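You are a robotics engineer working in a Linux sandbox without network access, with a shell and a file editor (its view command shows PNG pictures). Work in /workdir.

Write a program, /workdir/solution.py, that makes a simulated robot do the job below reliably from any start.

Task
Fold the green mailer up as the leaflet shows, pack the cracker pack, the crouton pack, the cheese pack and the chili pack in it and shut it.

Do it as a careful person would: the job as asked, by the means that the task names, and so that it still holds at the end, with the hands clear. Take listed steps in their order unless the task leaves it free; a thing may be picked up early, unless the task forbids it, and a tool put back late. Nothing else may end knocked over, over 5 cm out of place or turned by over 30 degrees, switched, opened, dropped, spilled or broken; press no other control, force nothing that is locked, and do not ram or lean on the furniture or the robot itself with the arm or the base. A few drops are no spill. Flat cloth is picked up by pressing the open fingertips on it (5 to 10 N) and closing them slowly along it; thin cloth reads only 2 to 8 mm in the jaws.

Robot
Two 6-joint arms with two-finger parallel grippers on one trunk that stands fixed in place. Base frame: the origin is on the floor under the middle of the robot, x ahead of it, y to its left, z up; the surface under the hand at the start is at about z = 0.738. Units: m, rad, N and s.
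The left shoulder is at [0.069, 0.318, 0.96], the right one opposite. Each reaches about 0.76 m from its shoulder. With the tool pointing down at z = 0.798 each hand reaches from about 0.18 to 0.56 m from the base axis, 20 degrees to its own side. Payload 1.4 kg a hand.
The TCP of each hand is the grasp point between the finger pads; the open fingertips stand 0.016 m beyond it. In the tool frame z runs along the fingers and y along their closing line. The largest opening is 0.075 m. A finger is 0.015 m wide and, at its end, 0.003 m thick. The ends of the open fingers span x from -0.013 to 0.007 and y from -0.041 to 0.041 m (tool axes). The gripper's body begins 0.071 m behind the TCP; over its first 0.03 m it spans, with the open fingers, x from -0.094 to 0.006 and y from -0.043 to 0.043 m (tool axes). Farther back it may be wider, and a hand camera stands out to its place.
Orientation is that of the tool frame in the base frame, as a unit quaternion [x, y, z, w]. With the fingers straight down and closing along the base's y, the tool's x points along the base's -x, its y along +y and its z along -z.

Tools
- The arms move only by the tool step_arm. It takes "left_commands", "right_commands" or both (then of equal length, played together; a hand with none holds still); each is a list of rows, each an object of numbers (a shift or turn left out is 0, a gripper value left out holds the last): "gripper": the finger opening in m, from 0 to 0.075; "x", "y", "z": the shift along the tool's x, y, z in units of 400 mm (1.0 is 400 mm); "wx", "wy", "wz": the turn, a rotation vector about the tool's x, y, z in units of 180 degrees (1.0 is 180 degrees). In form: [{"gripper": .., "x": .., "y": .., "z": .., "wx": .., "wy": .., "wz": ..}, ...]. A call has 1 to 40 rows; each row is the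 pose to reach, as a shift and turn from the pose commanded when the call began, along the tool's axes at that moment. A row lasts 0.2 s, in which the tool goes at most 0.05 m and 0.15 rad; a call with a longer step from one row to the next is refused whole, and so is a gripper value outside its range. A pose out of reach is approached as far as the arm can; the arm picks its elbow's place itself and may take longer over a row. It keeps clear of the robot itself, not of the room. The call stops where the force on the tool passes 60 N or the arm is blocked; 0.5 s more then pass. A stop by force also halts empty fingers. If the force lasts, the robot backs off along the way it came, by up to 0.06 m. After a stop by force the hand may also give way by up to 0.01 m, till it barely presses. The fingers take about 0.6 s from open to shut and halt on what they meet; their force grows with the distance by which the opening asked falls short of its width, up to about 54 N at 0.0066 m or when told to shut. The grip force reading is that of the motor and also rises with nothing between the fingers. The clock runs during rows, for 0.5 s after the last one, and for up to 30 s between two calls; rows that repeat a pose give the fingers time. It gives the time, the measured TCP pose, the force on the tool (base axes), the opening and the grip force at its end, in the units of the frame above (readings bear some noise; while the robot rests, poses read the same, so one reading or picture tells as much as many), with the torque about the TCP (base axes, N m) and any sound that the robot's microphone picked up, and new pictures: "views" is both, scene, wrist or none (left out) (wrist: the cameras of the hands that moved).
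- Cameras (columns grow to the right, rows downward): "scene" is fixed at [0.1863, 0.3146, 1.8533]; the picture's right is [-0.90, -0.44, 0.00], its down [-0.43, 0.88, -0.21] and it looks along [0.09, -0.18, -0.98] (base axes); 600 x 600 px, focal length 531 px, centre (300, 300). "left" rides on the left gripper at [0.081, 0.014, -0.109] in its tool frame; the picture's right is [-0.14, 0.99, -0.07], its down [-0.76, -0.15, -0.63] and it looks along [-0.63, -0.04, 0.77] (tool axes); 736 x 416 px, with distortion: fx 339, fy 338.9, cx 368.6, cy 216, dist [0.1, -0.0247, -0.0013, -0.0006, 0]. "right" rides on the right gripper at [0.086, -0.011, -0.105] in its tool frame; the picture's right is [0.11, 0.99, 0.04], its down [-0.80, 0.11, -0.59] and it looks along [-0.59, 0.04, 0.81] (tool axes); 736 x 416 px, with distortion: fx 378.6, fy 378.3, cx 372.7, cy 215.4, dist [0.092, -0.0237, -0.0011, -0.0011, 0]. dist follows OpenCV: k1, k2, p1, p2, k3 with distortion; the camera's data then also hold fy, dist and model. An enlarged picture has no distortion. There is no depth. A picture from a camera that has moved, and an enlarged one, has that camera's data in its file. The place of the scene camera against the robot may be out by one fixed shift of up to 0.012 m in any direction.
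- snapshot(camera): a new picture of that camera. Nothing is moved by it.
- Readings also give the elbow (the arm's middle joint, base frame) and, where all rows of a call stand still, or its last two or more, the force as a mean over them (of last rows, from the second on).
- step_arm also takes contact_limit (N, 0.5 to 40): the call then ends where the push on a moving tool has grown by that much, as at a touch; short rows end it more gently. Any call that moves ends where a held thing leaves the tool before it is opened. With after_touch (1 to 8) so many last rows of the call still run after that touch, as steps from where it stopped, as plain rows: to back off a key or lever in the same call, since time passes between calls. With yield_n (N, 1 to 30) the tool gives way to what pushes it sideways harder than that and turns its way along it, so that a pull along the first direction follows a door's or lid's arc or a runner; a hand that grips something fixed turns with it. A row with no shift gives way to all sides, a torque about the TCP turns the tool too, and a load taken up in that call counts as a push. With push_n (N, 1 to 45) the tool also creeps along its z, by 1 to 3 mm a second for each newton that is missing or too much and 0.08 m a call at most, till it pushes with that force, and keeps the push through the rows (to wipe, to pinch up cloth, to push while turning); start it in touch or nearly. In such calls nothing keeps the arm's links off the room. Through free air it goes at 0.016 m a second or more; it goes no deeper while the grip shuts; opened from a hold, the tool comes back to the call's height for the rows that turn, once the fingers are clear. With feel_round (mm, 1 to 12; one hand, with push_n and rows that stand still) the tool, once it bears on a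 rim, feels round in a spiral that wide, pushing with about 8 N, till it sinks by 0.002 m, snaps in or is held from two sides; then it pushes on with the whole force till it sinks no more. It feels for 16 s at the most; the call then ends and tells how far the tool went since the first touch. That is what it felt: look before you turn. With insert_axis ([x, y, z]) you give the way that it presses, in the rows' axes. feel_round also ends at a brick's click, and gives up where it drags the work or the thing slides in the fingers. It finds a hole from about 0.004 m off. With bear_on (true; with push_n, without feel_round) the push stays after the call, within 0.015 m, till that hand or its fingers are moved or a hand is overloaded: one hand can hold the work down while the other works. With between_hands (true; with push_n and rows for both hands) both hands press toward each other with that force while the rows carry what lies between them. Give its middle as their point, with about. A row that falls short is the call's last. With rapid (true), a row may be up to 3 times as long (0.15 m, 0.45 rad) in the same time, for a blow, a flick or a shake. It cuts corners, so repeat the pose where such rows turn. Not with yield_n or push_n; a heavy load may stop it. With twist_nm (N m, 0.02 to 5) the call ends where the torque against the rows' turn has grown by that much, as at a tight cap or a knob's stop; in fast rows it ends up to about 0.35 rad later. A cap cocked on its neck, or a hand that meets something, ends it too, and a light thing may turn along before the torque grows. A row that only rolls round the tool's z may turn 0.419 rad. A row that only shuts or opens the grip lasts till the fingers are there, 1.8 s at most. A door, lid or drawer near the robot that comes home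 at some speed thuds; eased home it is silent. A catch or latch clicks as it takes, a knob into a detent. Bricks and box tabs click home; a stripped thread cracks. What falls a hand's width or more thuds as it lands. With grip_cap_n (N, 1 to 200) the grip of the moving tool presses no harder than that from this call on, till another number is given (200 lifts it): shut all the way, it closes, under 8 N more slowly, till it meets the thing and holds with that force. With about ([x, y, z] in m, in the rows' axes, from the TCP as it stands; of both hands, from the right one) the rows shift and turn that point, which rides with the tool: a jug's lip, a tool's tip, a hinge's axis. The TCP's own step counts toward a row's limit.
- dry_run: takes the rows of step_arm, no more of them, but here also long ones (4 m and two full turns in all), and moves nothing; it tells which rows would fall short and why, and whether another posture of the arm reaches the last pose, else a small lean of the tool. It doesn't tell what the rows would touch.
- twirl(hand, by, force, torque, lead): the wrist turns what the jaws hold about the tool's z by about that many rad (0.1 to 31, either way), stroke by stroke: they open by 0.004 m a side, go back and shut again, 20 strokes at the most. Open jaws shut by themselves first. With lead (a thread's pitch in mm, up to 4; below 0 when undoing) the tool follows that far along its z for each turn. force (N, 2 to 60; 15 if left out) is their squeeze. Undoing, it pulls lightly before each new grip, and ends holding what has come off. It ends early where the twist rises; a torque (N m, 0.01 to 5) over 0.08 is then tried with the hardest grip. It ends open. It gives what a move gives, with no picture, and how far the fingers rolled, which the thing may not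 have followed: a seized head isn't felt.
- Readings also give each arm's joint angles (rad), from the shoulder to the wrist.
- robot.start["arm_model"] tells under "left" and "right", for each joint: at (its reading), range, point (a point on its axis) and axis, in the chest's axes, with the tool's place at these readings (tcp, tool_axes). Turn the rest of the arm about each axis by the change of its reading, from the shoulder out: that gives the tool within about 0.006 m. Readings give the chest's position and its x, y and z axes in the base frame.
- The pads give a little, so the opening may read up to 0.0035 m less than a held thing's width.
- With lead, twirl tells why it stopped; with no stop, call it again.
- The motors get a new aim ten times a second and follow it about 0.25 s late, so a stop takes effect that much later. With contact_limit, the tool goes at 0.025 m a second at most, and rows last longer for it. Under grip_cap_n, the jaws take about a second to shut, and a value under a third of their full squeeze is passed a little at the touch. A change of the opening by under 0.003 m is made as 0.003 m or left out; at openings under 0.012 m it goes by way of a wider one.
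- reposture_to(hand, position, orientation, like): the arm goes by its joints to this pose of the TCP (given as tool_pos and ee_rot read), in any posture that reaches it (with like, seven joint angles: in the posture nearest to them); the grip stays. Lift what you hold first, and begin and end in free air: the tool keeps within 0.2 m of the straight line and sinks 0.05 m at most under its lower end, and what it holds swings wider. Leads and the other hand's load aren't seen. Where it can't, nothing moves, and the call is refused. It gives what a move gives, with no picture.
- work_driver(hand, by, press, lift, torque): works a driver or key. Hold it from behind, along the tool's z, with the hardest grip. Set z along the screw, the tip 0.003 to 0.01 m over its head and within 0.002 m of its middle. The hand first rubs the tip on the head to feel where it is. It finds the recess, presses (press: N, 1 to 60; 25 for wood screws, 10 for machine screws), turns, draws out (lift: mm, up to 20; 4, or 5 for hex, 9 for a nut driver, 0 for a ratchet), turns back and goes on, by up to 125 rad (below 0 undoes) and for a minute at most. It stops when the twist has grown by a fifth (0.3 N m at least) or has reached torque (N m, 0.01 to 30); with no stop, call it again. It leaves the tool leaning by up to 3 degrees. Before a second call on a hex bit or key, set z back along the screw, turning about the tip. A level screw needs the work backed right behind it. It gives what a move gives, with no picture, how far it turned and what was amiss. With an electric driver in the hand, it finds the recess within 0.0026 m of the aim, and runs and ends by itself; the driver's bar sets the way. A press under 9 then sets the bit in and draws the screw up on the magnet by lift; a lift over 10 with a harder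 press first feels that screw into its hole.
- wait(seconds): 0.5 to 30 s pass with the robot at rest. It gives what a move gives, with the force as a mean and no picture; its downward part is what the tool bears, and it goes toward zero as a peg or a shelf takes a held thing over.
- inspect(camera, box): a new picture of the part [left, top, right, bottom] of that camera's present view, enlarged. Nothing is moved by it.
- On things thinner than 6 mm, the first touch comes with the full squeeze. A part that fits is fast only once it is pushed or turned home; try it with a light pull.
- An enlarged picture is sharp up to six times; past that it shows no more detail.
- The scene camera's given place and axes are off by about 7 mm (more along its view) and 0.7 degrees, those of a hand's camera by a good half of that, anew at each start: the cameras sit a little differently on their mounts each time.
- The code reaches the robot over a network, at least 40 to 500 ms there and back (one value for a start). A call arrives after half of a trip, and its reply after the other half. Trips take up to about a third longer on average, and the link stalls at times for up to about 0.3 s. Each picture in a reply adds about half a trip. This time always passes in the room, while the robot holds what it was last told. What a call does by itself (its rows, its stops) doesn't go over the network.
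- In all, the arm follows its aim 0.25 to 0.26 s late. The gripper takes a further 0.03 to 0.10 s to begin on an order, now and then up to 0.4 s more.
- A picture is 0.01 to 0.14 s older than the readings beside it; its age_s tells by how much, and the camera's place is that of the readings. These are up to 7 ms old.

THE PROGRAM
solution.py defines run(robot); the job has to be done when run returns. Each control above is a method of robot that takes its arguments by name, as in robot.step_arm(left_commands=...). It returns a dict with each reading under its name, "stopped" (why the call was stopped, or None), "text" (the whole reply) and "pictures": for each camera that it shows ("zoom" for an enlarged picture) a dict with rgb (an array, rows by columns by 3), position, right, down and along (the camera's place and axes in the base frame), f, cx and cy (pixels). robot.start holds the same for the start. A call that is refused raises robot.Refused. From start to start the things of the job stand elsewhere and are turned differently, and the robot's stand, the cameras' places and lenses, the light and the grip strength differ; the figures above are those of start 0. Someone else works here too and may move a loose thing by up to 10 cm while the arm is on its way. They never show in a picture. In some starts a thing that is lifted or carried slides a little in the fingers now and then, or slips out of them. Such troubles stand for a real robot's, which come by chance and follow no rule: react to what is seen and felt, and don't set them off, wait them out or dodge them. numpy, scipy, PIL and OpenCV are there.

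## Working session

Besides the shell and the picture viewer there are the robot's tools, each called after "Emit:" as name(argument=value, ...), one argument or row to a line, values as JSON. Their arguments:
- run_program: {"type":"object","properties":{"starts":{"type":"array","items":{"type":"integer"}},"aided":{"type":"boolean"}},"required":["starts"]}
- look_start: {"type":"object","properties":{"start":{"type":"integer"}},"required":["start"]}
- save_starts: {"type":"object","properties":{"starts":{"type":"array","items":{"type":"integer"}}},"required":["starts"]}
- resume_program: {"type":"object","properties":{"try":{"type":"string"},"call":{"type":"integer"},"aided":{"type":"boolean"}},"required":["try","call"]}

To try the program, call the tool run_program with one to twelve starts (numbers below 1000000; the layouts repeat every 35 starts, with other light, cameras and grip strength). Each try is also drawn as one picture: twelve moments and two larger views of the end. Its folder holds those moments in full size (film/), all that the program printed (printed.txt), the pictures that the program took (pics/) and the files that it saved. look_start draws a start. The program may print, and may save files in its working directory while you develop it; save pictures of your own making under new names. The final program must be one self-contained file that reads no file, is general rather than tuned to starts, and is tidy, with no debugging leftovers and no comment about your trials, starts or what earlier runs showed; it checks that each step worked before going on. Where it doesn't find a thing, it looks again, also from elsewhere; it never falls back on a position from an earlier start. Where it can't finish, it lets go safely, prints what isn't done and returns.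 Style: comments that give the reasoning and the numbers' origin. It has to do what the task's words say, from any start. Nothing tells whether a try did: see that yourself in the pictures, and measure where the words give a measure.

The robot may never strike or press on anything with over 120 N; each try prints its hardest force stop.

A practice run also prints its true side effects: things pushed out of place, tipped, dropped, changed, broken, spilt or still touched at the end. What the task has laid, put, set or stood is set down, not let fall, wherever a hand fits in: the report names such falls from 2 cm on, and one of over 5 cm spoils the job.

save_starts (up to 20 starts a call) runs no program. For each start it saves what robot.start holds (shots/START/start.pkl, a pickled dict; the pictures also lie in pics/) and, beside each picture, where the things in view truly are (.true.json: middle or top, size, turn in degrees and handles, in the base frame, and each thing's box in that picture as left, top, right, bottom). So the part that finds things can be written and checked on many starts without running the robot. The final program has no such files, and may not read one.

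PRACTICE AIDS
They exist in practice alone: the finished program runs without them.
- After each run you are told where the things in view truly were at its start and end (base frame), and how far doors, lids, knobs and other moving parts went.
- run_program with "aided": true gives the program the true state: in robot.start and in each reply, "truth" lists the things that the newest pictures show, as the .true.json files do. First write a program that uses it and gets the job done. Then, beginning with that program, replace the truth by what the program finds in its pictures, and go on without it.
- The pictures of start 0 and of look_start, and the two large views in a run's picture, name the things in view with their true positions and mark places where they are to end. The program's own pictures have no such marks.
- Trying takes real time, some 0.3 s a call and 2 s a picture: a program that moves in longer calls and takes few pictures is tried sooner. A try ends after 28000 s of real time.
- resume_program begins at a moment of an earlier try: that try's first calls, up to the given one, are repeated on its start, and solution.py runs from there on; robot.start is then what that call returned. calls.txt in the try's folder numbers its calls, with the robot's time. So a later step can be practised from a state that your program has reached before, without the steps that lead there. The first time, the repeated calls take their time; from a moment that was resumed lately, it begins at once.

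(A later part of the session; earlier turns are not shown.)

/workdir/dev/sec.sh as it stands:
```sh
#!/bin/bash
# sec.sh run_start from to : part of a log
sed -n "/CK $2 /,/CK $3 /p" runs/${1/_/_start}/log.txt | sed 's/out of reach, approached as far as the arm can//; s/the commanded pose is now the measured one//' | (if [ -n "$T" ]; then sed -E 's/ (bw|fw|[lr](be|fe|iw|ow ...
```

```bash
cd /workdir; W=190 bash dev/sec.sh 070_4 lsR lw | head -70
```

```text
CK lsR #400 t=882 est(399.3 1.5 -91.2) d(-4.3 9.5 -0.9 2.2) tilt0 fw=79/77 lfe=92/93 lbe=?/60 low=19/15 rfe=92/90 rbe=91/92 row=19/19 
LOOK 0.8s #403 t=883 est(399.6 1.8 -91.0) d(-4.6 9.2 -0.9 2.0) tilt0 fw=79/76 bw=?/3 lfe=92/93 lbe=?/60 low=19/14 lwt=0/5 liw=-0/5 rfe=92/90 rbe=91/92 row=19/15 rwt=0/4 riw=0/3 
 #408 back_wall:10 l tip[-100 94 37] off[0 0 2] w30 F[0.1 0.1 -0.7] d(-9 -5 2) fw=79 lbe=90 lfe=92 llw=13 low=19 rbe=91
 #409 pinch:3 l tip[-101 93 35] off[-1 -1 0] w2 F[0.2 0.2 -0.4] d(-9 -5 2) fw=79 lbe=90 lfe=92 llw=13 low=19 rbe=91
 #410 back_wall:16 l tip[-101 93 34] off[-1 -1 -1] w2 F[0.1 0.2 -5.2] d(-9 -5 2) fw=79 lbe=90 lfe=92 llw=13 low=19 rbe=91
 #414 back_wall:10 r tip[101 94 36] off[1 0 1] w30 F[-0.2 0.2 -0.9] d(-9 -5 2) lbe=90 lfe=92 llw=13 low=19 rbe=91 rlw=12 row=19
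 #415 pinch:3 r tip[100 94 34] off[0 0 -1] w2 F[0.1 -0.1 0.4] d(-9 -5 2) lbe=90 llw=13 low=19 rbe=90 rfe=92 rlw=12 row=19
 #416 back_wall:16 r tip[101 94 32] off[1 0 -2] w2 F[-0.1 0.1 -3.6] d(-9 -5 2) lbe=90 llw=13 low=19 rbe=90 rfe=92 rlw=12 row=19
 #417 back_wall:20 l tip[-101 74 45] off[-1 0 0] w2 F[0. 0.6 -3.9] d(-9 -5 2) bw=28 lbe=89 lfe=92 llw=13 low=19 rbe=90 rlw=12 row=19
 #418 back_wall:13 l tip[-102 66 44] off[-2 -1 0] w30 F[0.3 0.1 0. ] d(-9 -5 2) bw=28 lbe=89 lfe=92 llw=13 low=19 rbe=90 rlw=12 row=19
 #419 pinch:3 l tip[-101 67 44] off[-1 0 -1] w2 F[0.3 0.2 -1.1] d(-9 -5 2) bw=28 lbe=90 llw=13 low=19 rbe=90 rfe=92 rlw=12 row=19
 #420 back_wall:16 l tip[-101 67 44] off[-1 0 -1] w2 F[0.1 -0.1 -4.2] d(-9 -5 2) bw=28 lbe=90 llw=13 low=19 rbe=90 rfe=92 rlw=12 row=19
 #421 back_wall:13 r tip[100 67 45] off[0 0 0] w30 F[-0.2 0. -0.4] d(-9 -5 2) bw=28 lbe=90 llw=13 low=19 rbe=90 rfe=92 rlw=12 row=19
 #422 pinch:3 r tip[100 67 43] off[0 0 -1] w2 F[-0. 0.1 -0.2] d(-9 -5 2) bw=28 lbe=90 llw=13 low=19 rbe=90 rfe=92 rlw=12 row=19
 #423 back_wall:16 r tip[101 67 43] off[1 0 -2] w2 F[-0.1 0.3 -4.3] d(-9 -5 2) bw=28 lbe=90 llw=13 low=19 rbe=90 rfe=92 rlw=12 row=19
 #424 back_wall:20 l tip[-100 49 39] off[0 5 0] w2 F[0.3 -0.7 -4.1] d(-11 0 1) lbe=90 lfe=92 llw=13 low=18 rbe=89 rfe=92 row=18
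 #425 back_wall:13 l tip[-102 36 40] off[-2 -1 0] w30 F[0.4 0. 0. ] d(-11 0 1) lbe=90 lfe=92 low=18 rbe=89 rfe=92 row=18
 #426 pinch:3 l tip[-101 36 40] off[-1 -1 0] w2 F[0.2 0.2 -0.4] d(-11 0 1) lbe=90 lfe=92 low=18 rbe=89 rfe=92 row=18
 #427 back_wall:16 l tip[-101 36 39] off[-1 -1 0] w2 F[0.1 -0. -4. ] d(-11 0 1) lbe=90 lfe=92 low=18 rbe=89 rfe=92 row=18
 #428 back_wall:13 r tip[101 38 40] off[1 1 0] w30 F[-0.1 -0.1 -0.1] d(-11 0 1) lbe=90 lfe=92 low=18 rbe=89 rfe=92 row=18
 #429 pinch:3 r tip[100 39 39] off[0 1 -1] w2 F[0. -0.1 -0.1] d(-11 0 1) lbe=90 lfe=92 low=18 rbe=89 rfe=92 row=18
 #430 back_wall:16 r tip[99 39 38] off[-1 1 -2] w2 F[-0. 0.1 -4.1] d(-11 0 1) lbe=90 lfe=92 low=18 rbe=90 rfe=92 row=18
 #431 back_wall:20 l tip[-101 23 23] off[-1 -1 -2] w2 F[0.2 0.5 -4.8] d(-11 1 1) lbe=90 lfe=92 low=18 rbe=89 rfe=92 row=18
 #432 back_wall:25 l tip[-102 22 19] off[-2 -2 -4] w2 F[-0.1 -0.3 -4.5] d(-11 1 1) lbe=90 lfe=92 low=18 rbe=88 rfe=92 row=18
 #433 back_wall:25 l tip[-101 21 19] off[-1 -2 -4] w2 F[-0.1 -0.3 -2.8] d(-11 1 1) lbe=90 lfe=92 low=18 rbe=89 rfe=92 row=18
 #434 pin_ears:20 r tip[100 32 16] off[1 -4 5] w30 F[-3.6 7.1 -18.9] d(-11 1 1) lbe=90 lfe=90 low=18 rbe=89 rfe=94 row=18
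 #435 ease_back:9 r tip[101 32 16] off[2 -3 2] w30 F[-2.9 5.2 -16.1] d(-11 1 1) lbe=90 lfe=90 low=18 rbe=89 rfe=94 row=18
 #436 ease_back:9 r tip[101 32 16] off[2 -3 -2] w30 F[-1.9 2.9 -13.2] d(-11 1 1) lbe=90 lfe=90 low=18 rbe=89 rfe=94 row=18
 #437 ease_back:9 r tip[101 32 17] off[2 -2 -5] w30 F[-1.1 0.8 -10.7] d(-11 1 1) lbe=90 lfe=90 low=18 rbe=89 rfe=94 row=18
 #438 ease_back:9 r tip[101 30 17] off[2 -3 -8] w30 F[0.1 -1.5 -7.2] d(-11 1 1) lbe=90 lfe=90 low=18 rbe=89 rfe=93 row=18
 #439 ease_back:9 r tip[102 29 17] off[3 -4 -11] w30 F[0.9 -3.5 -2.8] d(-11 1 1) lbe=90 lfe=90 low=18 rbe=89 rfe=92 row=18
 #440 ease_back:9 r tip[104 25 17] off[5 -7 -14] w30 F[1. -3.7 -1.1] d(-11 1 1) lbe=90 lfe=90 low=18 rbe=89 rfe=88 row=18
 #441 ease_back:9 r tip[104 25 17] off[5 -7 -13] w30 F[0.6 -2.6 -2.3] d(-11 1 1) lbe=90 lfe=90 low=18 rbe=89 rfe=88 row=18
 #442 ease_back:9 r tip[104 25 17] off[5 -8 -11] w30 F[0.2 -1.6 -3.4] d(-11 1 1) lbe=90 lfe=90 low=18 rbe=89 rfe=88 row=18
 #443 ease_back:9 r tip[104 25 17] off[5 -8 -10] w30 F[-0.2 -0.7 -4.5] d(-11 1 1) lbe=90 lfe=90 low=18 rbe=89 rfe=88 row=18
 #444 ease_back:9 l tip[-102 22 20] off[-2 -2 -4] w2 F[-0.1 -0.8 -2.2] d(-11 0 2) lbe=90 lfe=90 low=18 rbe=89 rfe=88 row=18
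 #445 ease_back:9 l tip[-102 23 22] off[-2 -2 -4] w2 F[-0. -0.6 -2.6] d(-11 0 2) lbe=90 lfe=90 low=18 rbe=89 rfe=88 row=18
 #446 pinch:3 r tip[100 26 16] off[1 -7 -10] w2 F[2. -3.6 -0.4] d(-11 0 1) lbe=90 lfe=90 low=18 rbe=89 rfe=89 row=18
 #447 let_go:4 l tip[-101 24 23] off[1 1 2] w25 F[0.1 0.7 -1.9] d(-11 0 1) lbe=90 lfe=90 low=18 rbe=89 rfe=89 row=18
LOOK 0.4s #451 t=979 est(400.1 -1.4 -90.3) d(-5.1 12.4 -0.9 1.3) tilt0 fw=88/86 bw=86/89 lfe=?/93 lbe=90/60 low=?/14 lwt=?/5 liw=?/5 rfe=89/90 rbe=89/92 row=18/15 rwt=0/4 riw=0/3 rlw=8/0 
 #455 roll_side:20 l tip[-262 24 11] off[1 -1 -1] w0 F[-0.1 0.4 0. ] d(-12 -5 1) bw=86 fw=88 rbe=89 rfe=89 rlw=8 row=18
 #457 roll_side:21 l tip[-84 30 24] off[1 5 4] w42 F[1.8 -0.4 -2.5] d(-11 -5 1) bw=86 lbe=91 lfe=92 liw=46 low=90 lwt=97 rbe=89 rfe=89 row=18
 #458 roll_side:23 l tip[-97 28 17] off[3 3 5] w22 F[-0.4 0.3 -5.6] d(-11 -5 1) lbe=90 lfe=90 liw=78 low=89 lwt=87 rbe=89 rfe=88 row=18
 #459 roll_side:24 l tip[-99 22 11] off[-4 -3 -1] w22 F[-0.5 -1.4 -24. ] d(-11 -5 1) lbe=89 lfe=90 liw=79 low=89 lwt=87 rbe=89 rfe=88 row=18
 #460 roll_side:23 l tip[-98 28 18] off[2 3 6] w18 F[0.4 1.2 -7.5] d(-11 -5 1) lbe=91 lfe=91 liw=92 low=90 lwt=77 rbe=89 rfe=88 row=18
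 #461 roll_side:24 l tip[-103 21 10] off[-8 -4 -2] w21 F[0.9 1. -35.2] d(-11 -5 1) lbe=90 lfe=90 liw=92 low=90 lwt=77 rbe=88 rfe=87 row=18
 #462 roll_side:23 l tip[-100 29 19] off[0 4 7] w13 F[1. 1.2 -8.4] d(-11 -5 1) lbe=91 lfe=91 liw=105 low=90 lwt=70 rbe=89 rfe=88 row=18
 #463 roll_side:24 l tip[-103 22 11] off[-8 -3 -1] w21 F[0.2 -0.7 -38. ] d(-11 -5 1) lbe=90 lfe=90 liw=108 low=90 lwt=70 rbe=88 rfe=87 row=18
 #465 roll_side:30 l tip[-261 24 9] off[2 -1 -3] w0 F[-1.1 -0.4 1.1] d(-11 -5 1) bw=85 fw=87 low=90 rbe=89 rfe=88 rlw=8 row=18
 #469 let_go:4 r tip[99 24 18] off[-1 1 1] w25 F[0.3 -0.7 0.5] d(-11 -5 1) bw=83 fw=87 liw=108 rbe=89 rfe=87 rlw=8 row=18
LOOK 2.2s #474 t=1075 est(400.5 -1.6 -90.8) d(-5.5 11.6 -0.9 1.8) tilt0 fw=?/85 bw=?/87 lfe=90/93 lbe=?/60 low=90/-204 lwt=70/51 liw=108/79 llw=12/0 rfe=87/90 rbe=?/92 row=18/15 rwt=0/-5 riw
 #479 back_wall:10 l tip[-98 31 32] off[2 3 2] w30 F[0. 0.4 -1.8] d(-12 -5 2) TILT8 bw=83 fw=87 lbe=90 lfe=90 liw=107 llw=10 low=90 lwt=70 rbe=89
 #480 pinch:3 l tip[-100 31 31] off[0 3 1] w8 F[0.3 0.2 -1.5] d(-9 -5 2) TILT7 bw=83 fw=83 lbe=90 lfe=90 liw=111 llw=9 low=90 lwt=69 rbe=89
 #481 let_go:4 l tip[-96 32 32] off[3 2 1] w25 F[-0.2 0.2 -1.1] d(-15 -5 -0) TILT6 bw=83 fw=83 lbe=90 lfe=90 liw=92 llw=9 low=90 lwt=68 rbe=89
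LOOK 1.2s #487 t=1099 est(554.0 -26.0 -77.2) d(-101.0 71.0 0.1 -12.8) tilt77 fw=79/45 bw=?/22 lfe=89/93 lbe=88/60 low=84/-340 lwt=50/-13 liw=58/89 rfe=87/90 rbe=?/92 row=18/-168 rwt=0/35 riw
   > LIMIT 488 left 0 [-22.   77.5  14.   68.7 -15.8 -33.5] go
 #493 back_wall:10 l tip[-99 78 63] off[1 -3 20] w30 F[0.7 2.7 -4.4] d(-90 -77 -13) TILT82 bw=82 fw=92 lbe=87 lfe=89 liw=58 llw=9 low=52 lwt=50
 #494 pinch:3 l tip[-99 79 62] off[1 -3 19] w0 F[0.9 3.5 -5.9] d(-90 -77 -13) TILT83 bw=83 fw=92 lbe=87 lfe=89 liw=58 llw=9 low=52 lwt=50
   > LIMIT 495 left 2 [-21.8  70.1  15.5  76.  -15.6 -35.1] go
TROUBLE the left wall's tabs won't click home
real 1540 cpu 48
```

```bash
cd /workdir; for s in 15 16 7 11 6 9; do echo "== $s"; W=170 K='llw|rlw|lbe|rbe' bash dev/sec.sh 070_$s lsR tray | grep -E 'roll_side|click|LOOK|TROUB|>' | sed -E 's/est\([^)]*\)//; s/LOOK [0-9.]*s/L/'; done
```

```text
== 15
L #361 t=744  d(0.4 -2.1 -1.6 -0.3) tilt0 fw=79/77 bw=?/1 lfe=91/88 low=18/16 lwt=0/2 liw=-0/1 rfe=91/87 row=18/16 rwt=0/2 riw=0/2 
L #404 t=828  d(0.2 -0.5 -1.6 -1.0) tilt0 fw=87/86 bw=87/89 lfe=?/88 low=?/16 lwt=?/2 liw=?/1 rfe=89/87 row=17/16 rwt=0/2 riw=0/2 
 #407 roll_side:20 l tip[-263 25 13] off[0 0 1] w0 F[-0.6 -0.6 0.9] d(1 0 -1) bw=87 fw=87 rfe=89 row=17
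 #409 roll_side:21 l tip[-81 32 30] off[3 7 10] w42 F[1.8 -0.1 -2.9] d(3 0 -2) bw=87 lfe=91 liw=41 low=90 lwt=99 rfe=89 row=17
 #410 roll_side:23 l tip[-96 27 17] off[4 2 5] w20 F[-0.1 1.2 -4.4] d(3 0 -2) lfe=90 liw=86 low=89 lwt=82 rfe=88 row=17
 #411 roll_side:24 l tip[-99 21 9] off[-4 -4 -3] w22 F[1.7 2.4 -28. ] d(3 0 -2) lfe=90 liw=88 low=89 lwt=80 rfe=88 row=17
 #412 roll_side:23 l tip[-100 27 19] off[0 2 7] w9 F[2.2 3.6 -10.4] d(3 1 -2) lfe=90 liw=110 low=90 lwt=70 rfe=88 row=17
   > 413 heard: click, click
 #413 roll_side:24 l tip[-99 20 6] off[-4 -5 -6] w20 F[0.6 0.6 -29.7] d(3 0 -2) lfe=90 liw=89 low=90 lwt=91 rfe=88 row=17
 #414 roll_side:26 l tip[-101 27 16] off[-1 2 4] w9 F[2. 2.7 -15.2] d(3 1 -2) lfe=90 liw=88 low=90 lwt=92 rfe=88 row=17
L #420 t=887  d(0.6 -3.1 -1.6 -0.3) tilt0 fw=88/88 bw=87/88 lfe=90/90 low=90/90 lwt=92/90 liw=88/90 rfe=?/87 row=?/16 rwt=?/1 
 #424 roll_side:20 r tip[264 25 12] off[1 0 0] w0 F[-0.7 1. -0.1] d(3 1 -0) bw=87 fw=88 lfe=90 liw=88 low=90 lwt=92
 #426 roll_side:21 r tip[82 33 28] off[-2 8 8] w42 F[-2. 0.2 -4.7] d(3 2 1) lfe=90 liw=88 low=90 lwt=92 rfe=90 riw=41 row=90 rwt=99
 #427 roll_side:23 r tip[100 28 17] off[0 3 5] w9 F[-1. 0.9 -5.9] d(2 2 1) lfe=90 liw=88 low=90 lwt=92 rfe=90 riw=109 row=90 rwt=71
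   > 428 heard: click, click
 #428 roll_side:24 r tip[99 23 8] off[4 -2 -4] w20 F[-0.3 -0.6 -25.5] d(2 2 1) lfe=90 liw=88 low=90 lwt=92 rfe=90 riw=88 row=90 rwt=91
 #429 roll_side:26 r tip[100 28 16] off[0 3 4] w9 F[-1.7 2.2 -16.1] d(2 2 1) lfe=90 liw=88 low=90 lwt=92 rfe=90 riw=88 row=90 rwt=92
L #438 t=939  d(0.7 -2.1 -1.6 -0.5) tilt0 fw=?/88 bw=?/88 l=?/4 lfe=90/90 low=90/90 lwt=91/90 liw=88/90 rfe=90/90 row=90/90 rwt=92/90 riw=88/
== 16
L #351 t=728  d(-2.8 11.4 0.1 1.5) tilt0 fw=79/77 lfe=91/90 low=18/15 lwt=0/5 liw=0/3 rfe=88/86 row=19/14 rwt=0/5 riw=-0/3 
L #395 t=815  d(-3.8 14.8 0.1 1.7) tilt0 fw=88/87 bw=87/89 l=-2/0 lfe=?/90 low=?/15 lwt=?/5 liw=?/3 rfe=93/86 row=16/14 rwt=0/5 riw=-0/3 
 #399 roll_side:20 l tip[-263 24 13] off[0 -1 1] w0 F[-0.2 -0.6 -0.1] d(-15 -3 2) bw=87 fw=88 rfe=93 row=16
 #401 roll_side:21 l tip[-83 34 30] off[1 9 10] w42 F[2.3 1.6 -7.4] d(-14 -2 2) bw=87 lfe=91 liw=42 low=90 lwt=99 rfe=92 row=16
 #402 roll_side:23 l tip[-96 32 21] off[4 7 9] w22 F[0.6 1.4 -9.5] d(-13 -3 2) lfe=90 liw=78 low=89 lwt=87 rfe=91 row=16
 #403 roll_side:24 l tip[-99 25 13] off[-4 0 1] w22 F[-0.1 -0.6 -26.7] d(-13 -3 2) lfe=90 liw=79 low=89 lwt=87 rfe=90 row=16
 #404 roll_side:23 l tip[-97 32 22] off[3 7 10] w16 F[0.9 1.2 -9.5] d(-13 -3 2) lfe=90 liw=96 low=89 lwt=75 rfe=90 row=16
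 #405 roll_side:24 l tip[-101 26 15] off[-6 1 3] w21 F[0.7 1.2 -36.4] d(-13 -3 1) lfe=90 liw=96 low=89 lwt=76 rfe=90 row=16
 #406 roll_side:23 l tip[-100 33 23] off[0 8 11] w9 F[2.2 3. -15. ] d(-13 -3 1) lfe=90 liw=108 low=90 lwt=72 rfe=91 row=16
   > 407 heard: click, click
 #407 roll_side:24 l tip[-103 27 13] off[-7 2 1] w20 F[0.6 0.2 -40.3] d(-13 -3 1) lfe=90 liw=88 low=90 lwt=91 rfe=90 row=16
 #408 roll_side:26 l tip[-101 33 21] off[-1 8 9] w9 F[2. 2.1 -20.4] d(-13 -3 1) lfe=90 liw=88 low=90 lwt=92 rfe=90 row=16
L #414 t=888  d(-4.6 12.0 0.1 1.7) tilt0 fw=88/88 bw=87/88 l=-1/-4 lfe=90/90 low=90/90 lwt=92/90 liw=88/90 rfe=?/86 row=?/13 rwt=?/3 
 #420 roll_side:20 r tip[263 24 15] off[0 -1 3] w0 F[-0.8 0.6 -1.3] d(-12 -4 2) bw=87 fw=88 lfe=90 liw=88 low=90 lwt=92
 #422 roll_side:21 r tip[83 32 33] off[-1 7 13] w42 F[-2.6 1.7 -5.7] d(-12 -3 3) lfe=90 liw=88 low=90 lwt=92 rfe=90 riw=37 row=90 rwt=99
 #423 roll_side:23 r tip[97 25 16] off[-3 0 4] w19 F[-0.1 1.4 -5.5] d(-12 -3 3) lfe=90 liw=88 low=90 lwt=92 rfe=90 riw=87 row=89 rwt=81
 #424 roll_side:24 r tip[99 21 11] off[4 -4 -1] w22 F[-3.1 3.4 -30. ] d(-12 -3 3) lfe=90 liw=88 low=90 lwt=92 rfe=90 riw=89 row=89 rwt=80
 #425 roll_side:23 r tip[102 26 18] off[2 1 6] w9 F[-2.3 2.7 -8.9] d(-12 -3 3) lfe=90 liw=88 low=90 lwt=92 rfe=90 riw=109 row=90 rwt=71
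   > 426 heard: click, click
 #426 roll_side:24 r tip[100 18 5] off[5 -7 -7] w20 F[-1.8 1.5 -31.6] d(-12 -3 3) lfe=90 liw=88 low=90 lwt=92 rfe=90 riw=89 row=90 rwt=90
 #427 roll_side:26 r tip[102 25 15] off[3 0 3] w9 F[-2.5 2.7 -15.1] d(-12 -3 3) lfe=90 liw=88 low=90 lwt=92 rfe=90 riw=89 row=90 rwt=91
L #436 t=957  d(-4.1 13.9 0.1 2.2) tilt0 fw=?/88 bw=?/88 l=?/4 lfe=90/90 low=90/90 lwt=92/90 liw=88/90 rfe=90/90 row=90/90 rwt=91/90 riw=89/9
== 7
L #378 t=741  d(-12.6 6.4 0.1 0.8) tilt0 fw=78/76 bw=?/1 lfe=91/90 low=19/15 lwt=0/1 liw=0/6 rfe=92/89 row=18/15 rwt=0/2 riw=0/5 
L #423 t=818  d(-11.3 6.8 0.1 1.5) tilt0 fw=88/87 bw=87/90 l=-1/0 lfe=?/90 low=?/15 lwt=?/1 liw=?/6 rfe=87/89 row=17/15 rwt=0/2 riw=0/5 
 #426 roll_side:20 l tip[-264 26 11] off[-1 1 -1] w0 F[0.4 1.1 0.2] d(-7 -11 1) bw=87 fw=88 rfe=87 row=17
 #428 roll_side:21 l tip[-79 31 29] off[5 6 9] w42 F[1.1 0.1 -4.2] d(-6 -10 0) bw=87 lfe=90 liw=40 low=90 lwt=99 rfe=86 row=17
 #429 roll_side:23 l tip[-93 26 16] off[7 1 4] w20 F[-1.2 1. -5.2] d(-6 -10 -1) lfe=90 liw=84 low=89 lwt=83 rfe=86 row=17
 #430 roll_side:24 l tip[-98 20 9] off[-2 -5 -3] w21 F[-1.4 -1.6 -23.1] d(-6 -10 -1) lfe=90 liw=84 low=89 lwt=83 rfe=86 row=17
 #431 roll_side:23 l tip[-95 27 17] off[4 2 5] w14 F[-0.8 0.3 -5. ] d(-6 -10 -1) lfe=90 liw=103 low=90 lwt=71 rfe=87 row=17
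 #432 roll_side:24 l tip[-102 22 11] off[-7 -3 -1] w20 F[-0.4 -1. -31.7] d(-6 -10 -1) lfe=90 liw=102 low=90 lwt=72 rfe=86 row=17
 #433 roll_side:23 l tip[-98 28 18] off[2 3 6] w9 F[0.7 2.7 -11.7] d(-5 -10 -1) lfe=90 liw=112 low=90 lwt=68 rfe=87 row=17
   > 434 heard: click, click
 #434 roll_side:24 l tip[-102 22 9] off[-6 -3 -3] w20 F[-1. -2. -36.1] d(-5 -10 -1) lfe=90 liw=88 low=90 lwt=91 rfe=87 row=17
 #435 roll_side:26 l tip[-98 28 16] off[1 3 4] w9 F[0.4 1.6 -16.4] d(-5 -10 -1) lfe=90 liw=89 low=90 lwt=92 rfe=87 row=17
L #441 t=889  d(-12.0 5.4 0.1 0.8) tilt0 fw=88/88 bw=87/88 l=-1/1 lfe=90/90 low=90/90 lwt=92/90 liw=89/90 rfe=?/89 row=?/14 riw=?/5 
 #444 roll_side:20 r tip[265 25 12] off[2 0 0] w0 F[-1.2 1.4 -0.5] d(-5 -12 1) bw=87 fw=88 lfe=90 liw=89 low=90 lwt=92
 #446 roll_side:21 r tip[84 36 34] off[0 11 14] w41 F[-2.8 1.1 -6.4] d(-6 -10 2) lfe=90 liw=89 low=90 lwt=91 rfe=90 riw=39 row=90 rwt=99
 #447 roll_side:23 r tip[96 31 19] off[-3 6 7] w20 F[-0.6 0.5 -6.4] d(-6 -9 2) lfe=90 liw=89 low=90 lwt=91 rfe=90 riw=83 row=89 rwt=84
 #448 roll_side:24 r tip[100 25 11] off[4 0 -1] w21 F[-0.6 -1.2 -23.8] d(-6 -9 2) lfe=90 liw=89 low=90 lwt=91 rfe=90 riw=83 row=89 rwt=84
 #449 roll_side:23 r tip[98 31 21] off[-2 6 9] w14 F[-1.3 0.9 -7.5] d(-6 -9 2) lfe=90 liw=89 low=90 lwt=91 rfe=90 riw=103 row=90 rwt=71
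 #450 roll_side:24 r tip[101 24 11] off[6 -1 -1] w20 F[-1.6 0.7 -32.9] d(-7 -9 2) lfe=90 liw=89 low=90 lwt=91 rfe=90 riw=102 row=90 rwt=72
 #451 roll_side:23 r tip[101 32 22] off[1 7 10] w9 F[-3.1 2.6 -12.6] d(-7 -9 2) lfe=90 liw=89 low=90 lwt=91 rfe=90 riw=110 row=90 rwt=70
   > 452 heard: click, click
 #452 roll_side:24 r tip[103 25 9] off[8 0 -3] w20 F[-1.4 -0.3 -37.3] d(-7 -9 2) lfe=90 liw=89 low=90 lwt=91 rfe=90 riw=89 row=90 rwt=91
 #453 roll_side:26 r tip[102 32 18] off[2 7 6] w9 F[-2.3 0.8 -15.6] d(-7 -9 2) lfe=90 liw=89 low=90 lwt=91 rfe=90 riw=89 row=90 rwt=91
L #462 t=965  d(-11.9 7.9 0.1 0.9) tilt0 fw=?/88 bw=?/88 l=?/5 lfe=90/90 low=90/90 lwt=90/90 liw=89/90 rfe=90/90 row=90/90 rwt=90/90 riw=89/90
== 11
L #382 t=662  d(-2.0 1.5 -1.4 1.1) tilt0 fw=78/75 bw=?/5 lfe=88/85 low=18/14 lwt=0/7 rfe=91/89 row=18/14 rwt=0/7 riw=-0/3 
L #432 t=741  d(-4.4 3.3 -1.4 -0.5) tilt0 fw=75/72 bw=39/46 lfe=86/85 low=?/14 lwt=?/7 rfe=90/89 row=16/14 rwt=0/7 riw=-0/3 
L #439 t=749  d(-3.6 3.0 -1.4 0.6) tilt0 fw=75/72 bw=?/44 lfe=86/85 low=18/12 lwt=0/9 rfe=90/89 row=16/10 rwt=0/9 riw=-0/1 
L #477 t=807  d(-2.7 5.1 -1.4 -0.1) tilt0 fw=86/84 bw=86/89 lfe=?/85 low=?/12 lwt=?/9 rfe=89/89 row=16/10 rwt=0/9 riw=-0/1 
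 #480 roll_side:20 l tip[-263 24 12] off[0 -1 0] w0 F[0.3 0.6 0.4] d(-5 -3 -0) bw=86 fw=86 rfe=89 row=16
 #482 roll_side:21 l tip[-82 32 29] off[2 7 9] w42 F[1.6 -0.4 -2.6] d(-3 -1 -1) bw=86 lfe=91 liw=46 low=90 lwt=95 rfe=89 row=16
 #483 roll_side:23 l tip[-95 27 17] off[4 2 5] w22 F[-0.4 0.5 -5.3] d(-3 -1 -1) lfe=90 liw=80 low=89 lwt=86 rfe=89 row=16
 #484 roll_side:24 l tip[-97 22 10] off[-2 -3 -2] w23 F[0.2 0.2 -25.3] d(-3 -1 -1) lfe=90 liw=80 low=89 lwt=86 rfe=89 row=16
 #485 roll_side:23 l tip[-96 27 18] off[3 2 6] w18 F[0.5 2.2 -7.4] d(-3 -1 -1) lfe=90 liw=90 low=89 lwt=79 rfe=89 row=16
 #486 roll_side:24 l tip[-102 20 8] off[-7 -5 -4] w21 F[1.6 1.7 -33.6] d(-3 -1 -1) lfe=90 liw=90 low=89 lwt=79 rfe=88 row=16
 #487 roll_side:23 l tip[-99 27 19] off[0 2 7] w10 F[1.4 2.1 -8.6] d(-3 -1 -1) lfe=90 liw=110 low=90 lwt=69 rfe=89 row=16
   > 488 heard: click, click
 #488 roll_side:24 l tip[-102 20 6] off[-6 -5 -6] w20 F[1. 0.6 -37.2] d(-3 -1 -1) lfe=90 liw=89 low=90 lwt=91 rfe=88 row=16
 #489 roll_side:26 l tip[-101 27 15] off[-1 2 3] w9 F[1.7 1.7 -14.3] d(-3 -1 -1) lfe=90 liw=88 low=90 lwt=92 rfe=88 row=16
L #495 t=877  d(-0.4 1.4 -1.4 0.6) tilt0 fw=87/88 bw=86/88 l=-0/-3 lfe=90/90 low=90/90 lwt=92/90 liw=89/90 rfe=?/89 row=?/13 rwt=?/9 riw=?/2 
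 #501 roll_side:20 r tip[264 25 15] off[1 0 3] w0 F[-0.6 1.4 0.1] d(-1 -0 1) bw=86 fw=87 lfe=90 liw=89 low=90 lwt=92
 #503 roll_side:21 r tip[83 32 31] off[-1 7 11] w42 F[-2. -0.1 -3.1] d(-1 -0 1) lfe=90 liw=89 low=90 lwt=92 rfe=90 riw=38 row=90 rwt=99
 #504 roll_side:23 r tip[97 23 14] off[-2 -2 2] w21 F[0.3 1.5 -3.6] d(-1 -0 1) lfe=90 liw=89 low=90 lwt=92 rfe=90 riw=82 row=89 rwt=85
 #505 roll_side:24 r tip[98 19 9] off[2 -6 -3] w22 F[-0.6 1.3 -24.3] d(-1 -0 1) lfe=90 liw=88 low=90 lwt=92 rfe=90 riw=82 row=89 rwt=84
 #506 roll_side:23 r tip[100 25 16] off[0 0 4] w16 F[-0.3 1.2 -4.3] d(-1 -0 1) lfe=90 liw=89 low=90 lwt=92 rfe=90 riw=97 row=89 rwt=75
 #507 roll_side:24 r tip[103 17 6] off[8 -8 -6] w20 F[-1.2 1.1 -30.1] d(-1 -0 1) lfe=90 liw=89 low=90 lwt=92 rfe=90 riw=96 row=89 rwt=75
 #508 roll_side:23 r tip[103 25 17] off[3 0 5] w8 F[-2. 2.7 -8.2] d(-1 1 1) lfe=90 liw=89 low=90 lwt=91 rfe=90 riw=109 row=90 rwt=71
   > 509 heard: click, click
 #509 roll_side:24 r tip[102 16 3] off[6 -9 -9] w20 F[-0.8 0.9 -34.9] d(-1 1 1) lfe=90 liw=89 low=90 lwt=91 rfe=90 riw=88 row=90 rwt=91
 #510 roll_side:26 r tip[103 24 14] off[3 -1 2] w9 F[-1.8 2.1 -13.5] d(-1 1 1) lfe=90 liw=89 low=90 lwt=91 rfe=90 riw=89 row=90 rwt=92
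L #519 t=952  d(-2.4 2.3 -1.4 1.4) tilt0 fw=?/88 bw=?/88 l=?/4 lfe=90/90 low=90/90 lwt=90/90 liw=89/90 rfe=90/90 row=90/90 rwt=91/90 riw=89/9
== 6
L #366 t=650  d(7.0 6.4 -3.0 0.6) tilt0 fw=80/78 bw=?/2 lfe=91/87 low=18/15 lwt=0/4 liw=-0/3 rfe=91/90 row=18/14 rwt=0/5 riw=0/1 
L #415 t=724  d(6.5 8.8 -3.0 0.5) tilt0 fw=82/81 bw=87/88 l=-2/0 lfe=89/87 low=?/15 lwt=?/4 liw=?/3 rfe=86/90 row=18/14 rwt=0/5 riw=0/1 
 #419 roll_side:20 l tip[-263 25 13] off[0 0 1] w0 F[-0.1 0.6 0.9] d(-7 7 1) bw=86 fw=82 rfe=87 row=18
 #421 roll_side:21 l tip[-81 35 30] off[3 10 10] w40 F[1.9 -0.9 -2.6] d(-5 11 -0) bw=86 lfe=93 liw=79 low=90 lwt=64 rfe=90 row=18
 #422 roll_side:23 l tip[-100 31 19] off[0 6 7] w9 F[2. 1.4 -8.3] d(-5 11 -0) lfe=90 liw=114 low=90 lwt=66 rfe=87 row=18
 #423 roll_side:24 l tip[-97 26 12] off[-2 1 0] w20 F[1.1 0.4 -25.8] d(-4 11 -0) lfe=90 liw=91 low=89 lwt=78 rfe=88 row=18
 #424 roll_side:23 l tip[-99 31 18] off[0 6 6] w9 F[1.4 0.4 -5.5] d(-5 11 -0) lfe=90 liw=110 low=90 lwt=70 rfe=88 row=18
   > 425 heard: click, click
 #425 roll_side:24 l tip[-98 24 7] off[-3 -1 -5] w20 F[0.4 -0.9 -27.4] d(-4 11 -0) lfe=90 liw=99 low=90 lwt=80 rfe=88 row=18
 #426 roll_side:26 l tip[-100 31 16] off[0 6 4] w9 F[1.7 0.9 -12.3] d(-4 11 -0) lfe=90 liw=96 low=90 lwt=84 rfe=88 row=18
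L #432 t=780  d(7.5 6.0 -3.0 1.0) tilt0 fw=86/88 bw=87/88 l=-1/-1 lfe=90/90 low=90/90 lwt=84/90 liw=96/90 rfe=?/90 row=?/17 rwt=?/3 riw=?/-3 
 #436 roll_side:20 r tip[263 24 12] off[-1 -1 0] w0 F[-0.1 -0.2 -0.8] d(-7 8 1) bw=87 fw=86 lfe=90 liw=96 low=90 lwt=84
 #438 roll_side:21 r tip[80 30 29] off[-5 5 9] w42 F[-1.6 1. -5.2] d(-7 10 2) lfe=90 liw=96 low=90 lwt=84 rfe=90 riw=40 row=90 rwt=99
 #439 roll_side:23 r tip[94 24 15] off[-6 -1 3] w18 F[0.8 1.9 -4.8] d(-7 9 2) lfe=90 liw=96 low=90 lwt=84 rfe=90 riw=91 row=89 rwt=78
 #440 roll_side:24 r tip[96 18 8] off[1 -7 -4] w21 F[-2.1 3.6 -29.1] d(-7 9 2) lfe=90 liw=96 low=90 lwt=84 rfe=90 riw=92 row=90 rwt=77
 #441 roll_side:23 r tip[95 25 16] off[-5 0 4] w19 F[1. 0.8 -3.8] d(-7 9 2) lfe=90 liw=96 low=90 lwt=84 rfe=90 riw=87 row=89 rwt=81
 #442 roll_side:24 r tip[96 17 3] off[1 -8 -9] w21 F[-1.1 1.4 -29.7] d(-7 9 2) lfe=90 liw=96 low=90 lwt=84 rfe=90 riw=88 row=89 rwt=81
 #443 roll_side:23 r tip[98 25 18] off[-1 0 6] w9 F[-1.5 3.1 -9.3] d(-7 9 2) lfe=90 liw=96 low=90 lwt=84 rfe=90 riw=110 row=90 rwt=70
   > 444 heard: click, click
 #444 roll_side:24 r tip[96 16 0] off[0 -9 -12] w20 F[-0.8 1. -33.4] d(-7 9 2) lfe=90 liw=96 low=90 lwt=85 rfe=90 riw=89 row=90 rwt=90
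 #445 roll_side:26 r tip[99 25 13] off[-1 0 1] w9 F[-1.1 1.9 -12.5] d(-7 9 2) lfe=90 liw=96 low=90 lwt=85 rfe=90 riw=89 row=90 rwt=92
L #454 t=855  d(7.0 6.0 -3.0 0.6) tilt0 fw=?/88 bw=?/88 l=?/6 lfe=90/90 low=90/90 lwt=84/90 liw=96/90 rfe=90/90 row=90/90 rwt=90/90 riw=89/90
== 9
L #385 t=687  d(10.1 -17.1 0.6 -2.5) tilt0 fw=77/76 bw=?/3 lfe=91/91 low=18/16 lwt=0/2 liw=0/2 rfe=90/86 row=19/16 rwt=0/4 riw=0/2 
L #430 t=761  d(11.3 -15.6 0.6 -2.0) tilt0 fw=77/77 bw=77/76 lfe=?/91 low=?/16 lwt=?/2 liw=?/2 rfe=87/86 row=18/16 rwt=0/4 riw=0/2 
 #434 roll_side:20 l tip[-263 25 11] off[0 0 -1] w0 F[-0.1 0.1 0.1] d(16 12 -2) bw=77 fw=77 rfe=87 row=18
 #436 roll_side:21 l tip[-51 61 67] off[33 36 47] w42 F[-1.3 -3. -3.9] d(42 30 -9) lfe=114 liw=39 low=95 lwt=53 rfe=90 row=18
 #438 roll_side:23 l tip[-65 64 60] off[35 39 48] w26 F[-3.2 -2.5 -10.3] d(41 32 -10) lfe=94 liw=123 low=91 lwt=-7 rfe=88 row=18
   > 439 stopped in row 7 (left hand): the held thing left the tool; 
 #442 roll_side:24 l tip[-67 56 44] off[29 31 32] w21 F[-0.2 -0.1 -28.2] d(41 30 -10) lfe=89 liw=108 low=89 lwt=36 rfe=92 row=18
   > 443 stopped in row 2 (left hand): the force on the tool passed its limit at 73 N (the readings are from after the stop); the commanded
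 #445 roll_side:23 l tip[-70 52 39] off[0 0 1] w42 F[0.3 0.4 -0.4] d(31 26 -5) TILT1 bw=79 lfe=89 liw=108 low=89 lwt=32 rfe=88 row=18
 #446 roll_side:24 l tip[-79 36 17] off[16 11 5] w26 F[-1. -1.1 -27.2] d(28 20 -4) lfe=89 liw=112 low=89 lwt=46 rfe=88 row=18
 #447 roll_side:23 l tip[-93 40 27] off[7 15 15] w8 F[3.1 3.2 -13. ] d(24 19 -3) TILT1 lfe=90 liw=124 low=90 lwt=56 rfe=87 row=18
 #448 roll_side:24 l tip[-87 28 9] off[8 3 -3] w20 F[0.2 -0. -32.1] d(24 17 -3) lfe=89 liw=104 low=89 lwt=64 rfe=88 row=18
 #450 roll_side:30 l tip[-262 24 11] off[1 -1 -1] w1 F[-0.7 -0.5 1.2] d(27 20 -3) bw=78 fw=77 low=54 lwt=36 rfe=89 row=18
L #459 t=856  d(6.8 -21.8 0.6 -0.4) tilt0 fw=77/75 bw=?/42 lfe=87/91 low=52/-118 lwt=34/137 liw=67/41 rfe=89/86 row=18/18 rwt=0/8 riw=0/-9 
L #482 t=889  d(-0.2 -53.0 0.6 8.2) tilt0 fw=77/70 bw=?/39 lfe=87/91 low=12/-96 lwt=28/166 liw=61/-2 rfe=89/86 row=16/65 rwt=0/-38 riw=0/-3
L #519 t=949  d(9.2 -50.4 0.6 10.6) tilt0 fw=77/77 bw=84/78 l=-1/0 lfe=81/91 low=?/-96 lwt=?/166 liw=?/-2 rfe=78/86 row=15/65 rwt=0/-38 riw=0
 #524 roll_side:20 l tip[-263 26 12] off[1 1 0] w0 F[-0.2 -0.4 -0.5] d(48 17 11) bw=84 fw=77 liw=61 lwt=28 rfe=78 row=15
 #526 roll_side:21 l tip[-74 21 18] off[11 -4 -2] w42 F[-0.6 -0.3 0.1] d(48 20 10) lfe=86 liw=125 lwt=56 rfe=79 row=15
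 #528 roll_side:23 l tip[-84 31 15] off[16 6 3] w2 F[-3.6 -2.5 -2.4] d(47 19 10) lfe=86 liw=100 low=6 lwt=83 rfe=80 row=15
 #529 roll_side:24 l tip[-90 26 6] off[5 1 -6] w20 F[-1.1 -2.4 -21. ] d(45 18 10) lfe=86 liw=103 lwt=80 rfe=79 row=15
 #530 roll_side:23 l tip[-86 32 15] off[14 7 3] w2 F[-3.3 -2.6 -2. ] d(45 18 11) lfe=86 liw=102 low=8 lwt=82 rfe=80 row=15
 #531 roll_side:24 l tip[-91 24 4] off[4 -1 -8] w20 F[-1.1 -2.9 -24. ] d(44 18 11) lfe=86 liw=104 lwt=80 rfe=79 row=15
 #532 roll_side:23 l tip[-87 32 15] off[13 7 3] w2 F[-3.1 -2.9 -2.2] d(43 18 11) lfe=86 liw=100 low=7 lwt=83 rfe=79 row=15
 #533 roll_side:24 l tip[-83 22 2] off[12 -3 -10] w20 F[-2.9 -3.2 -27.7] d(42 17 11) lfe=86 liw=103 lwt=81 rfe=78 row=15
 #535 roll_side:30 l tip[-262 27 12] off[1 2 0] w0 F[-0.7 -0.8 -0. ] d(42 17 11) bw=84 fw=76 liw=109 lwt=74 rfe=78 row=15
TROUBLE the left wall's tabs won't click home
```

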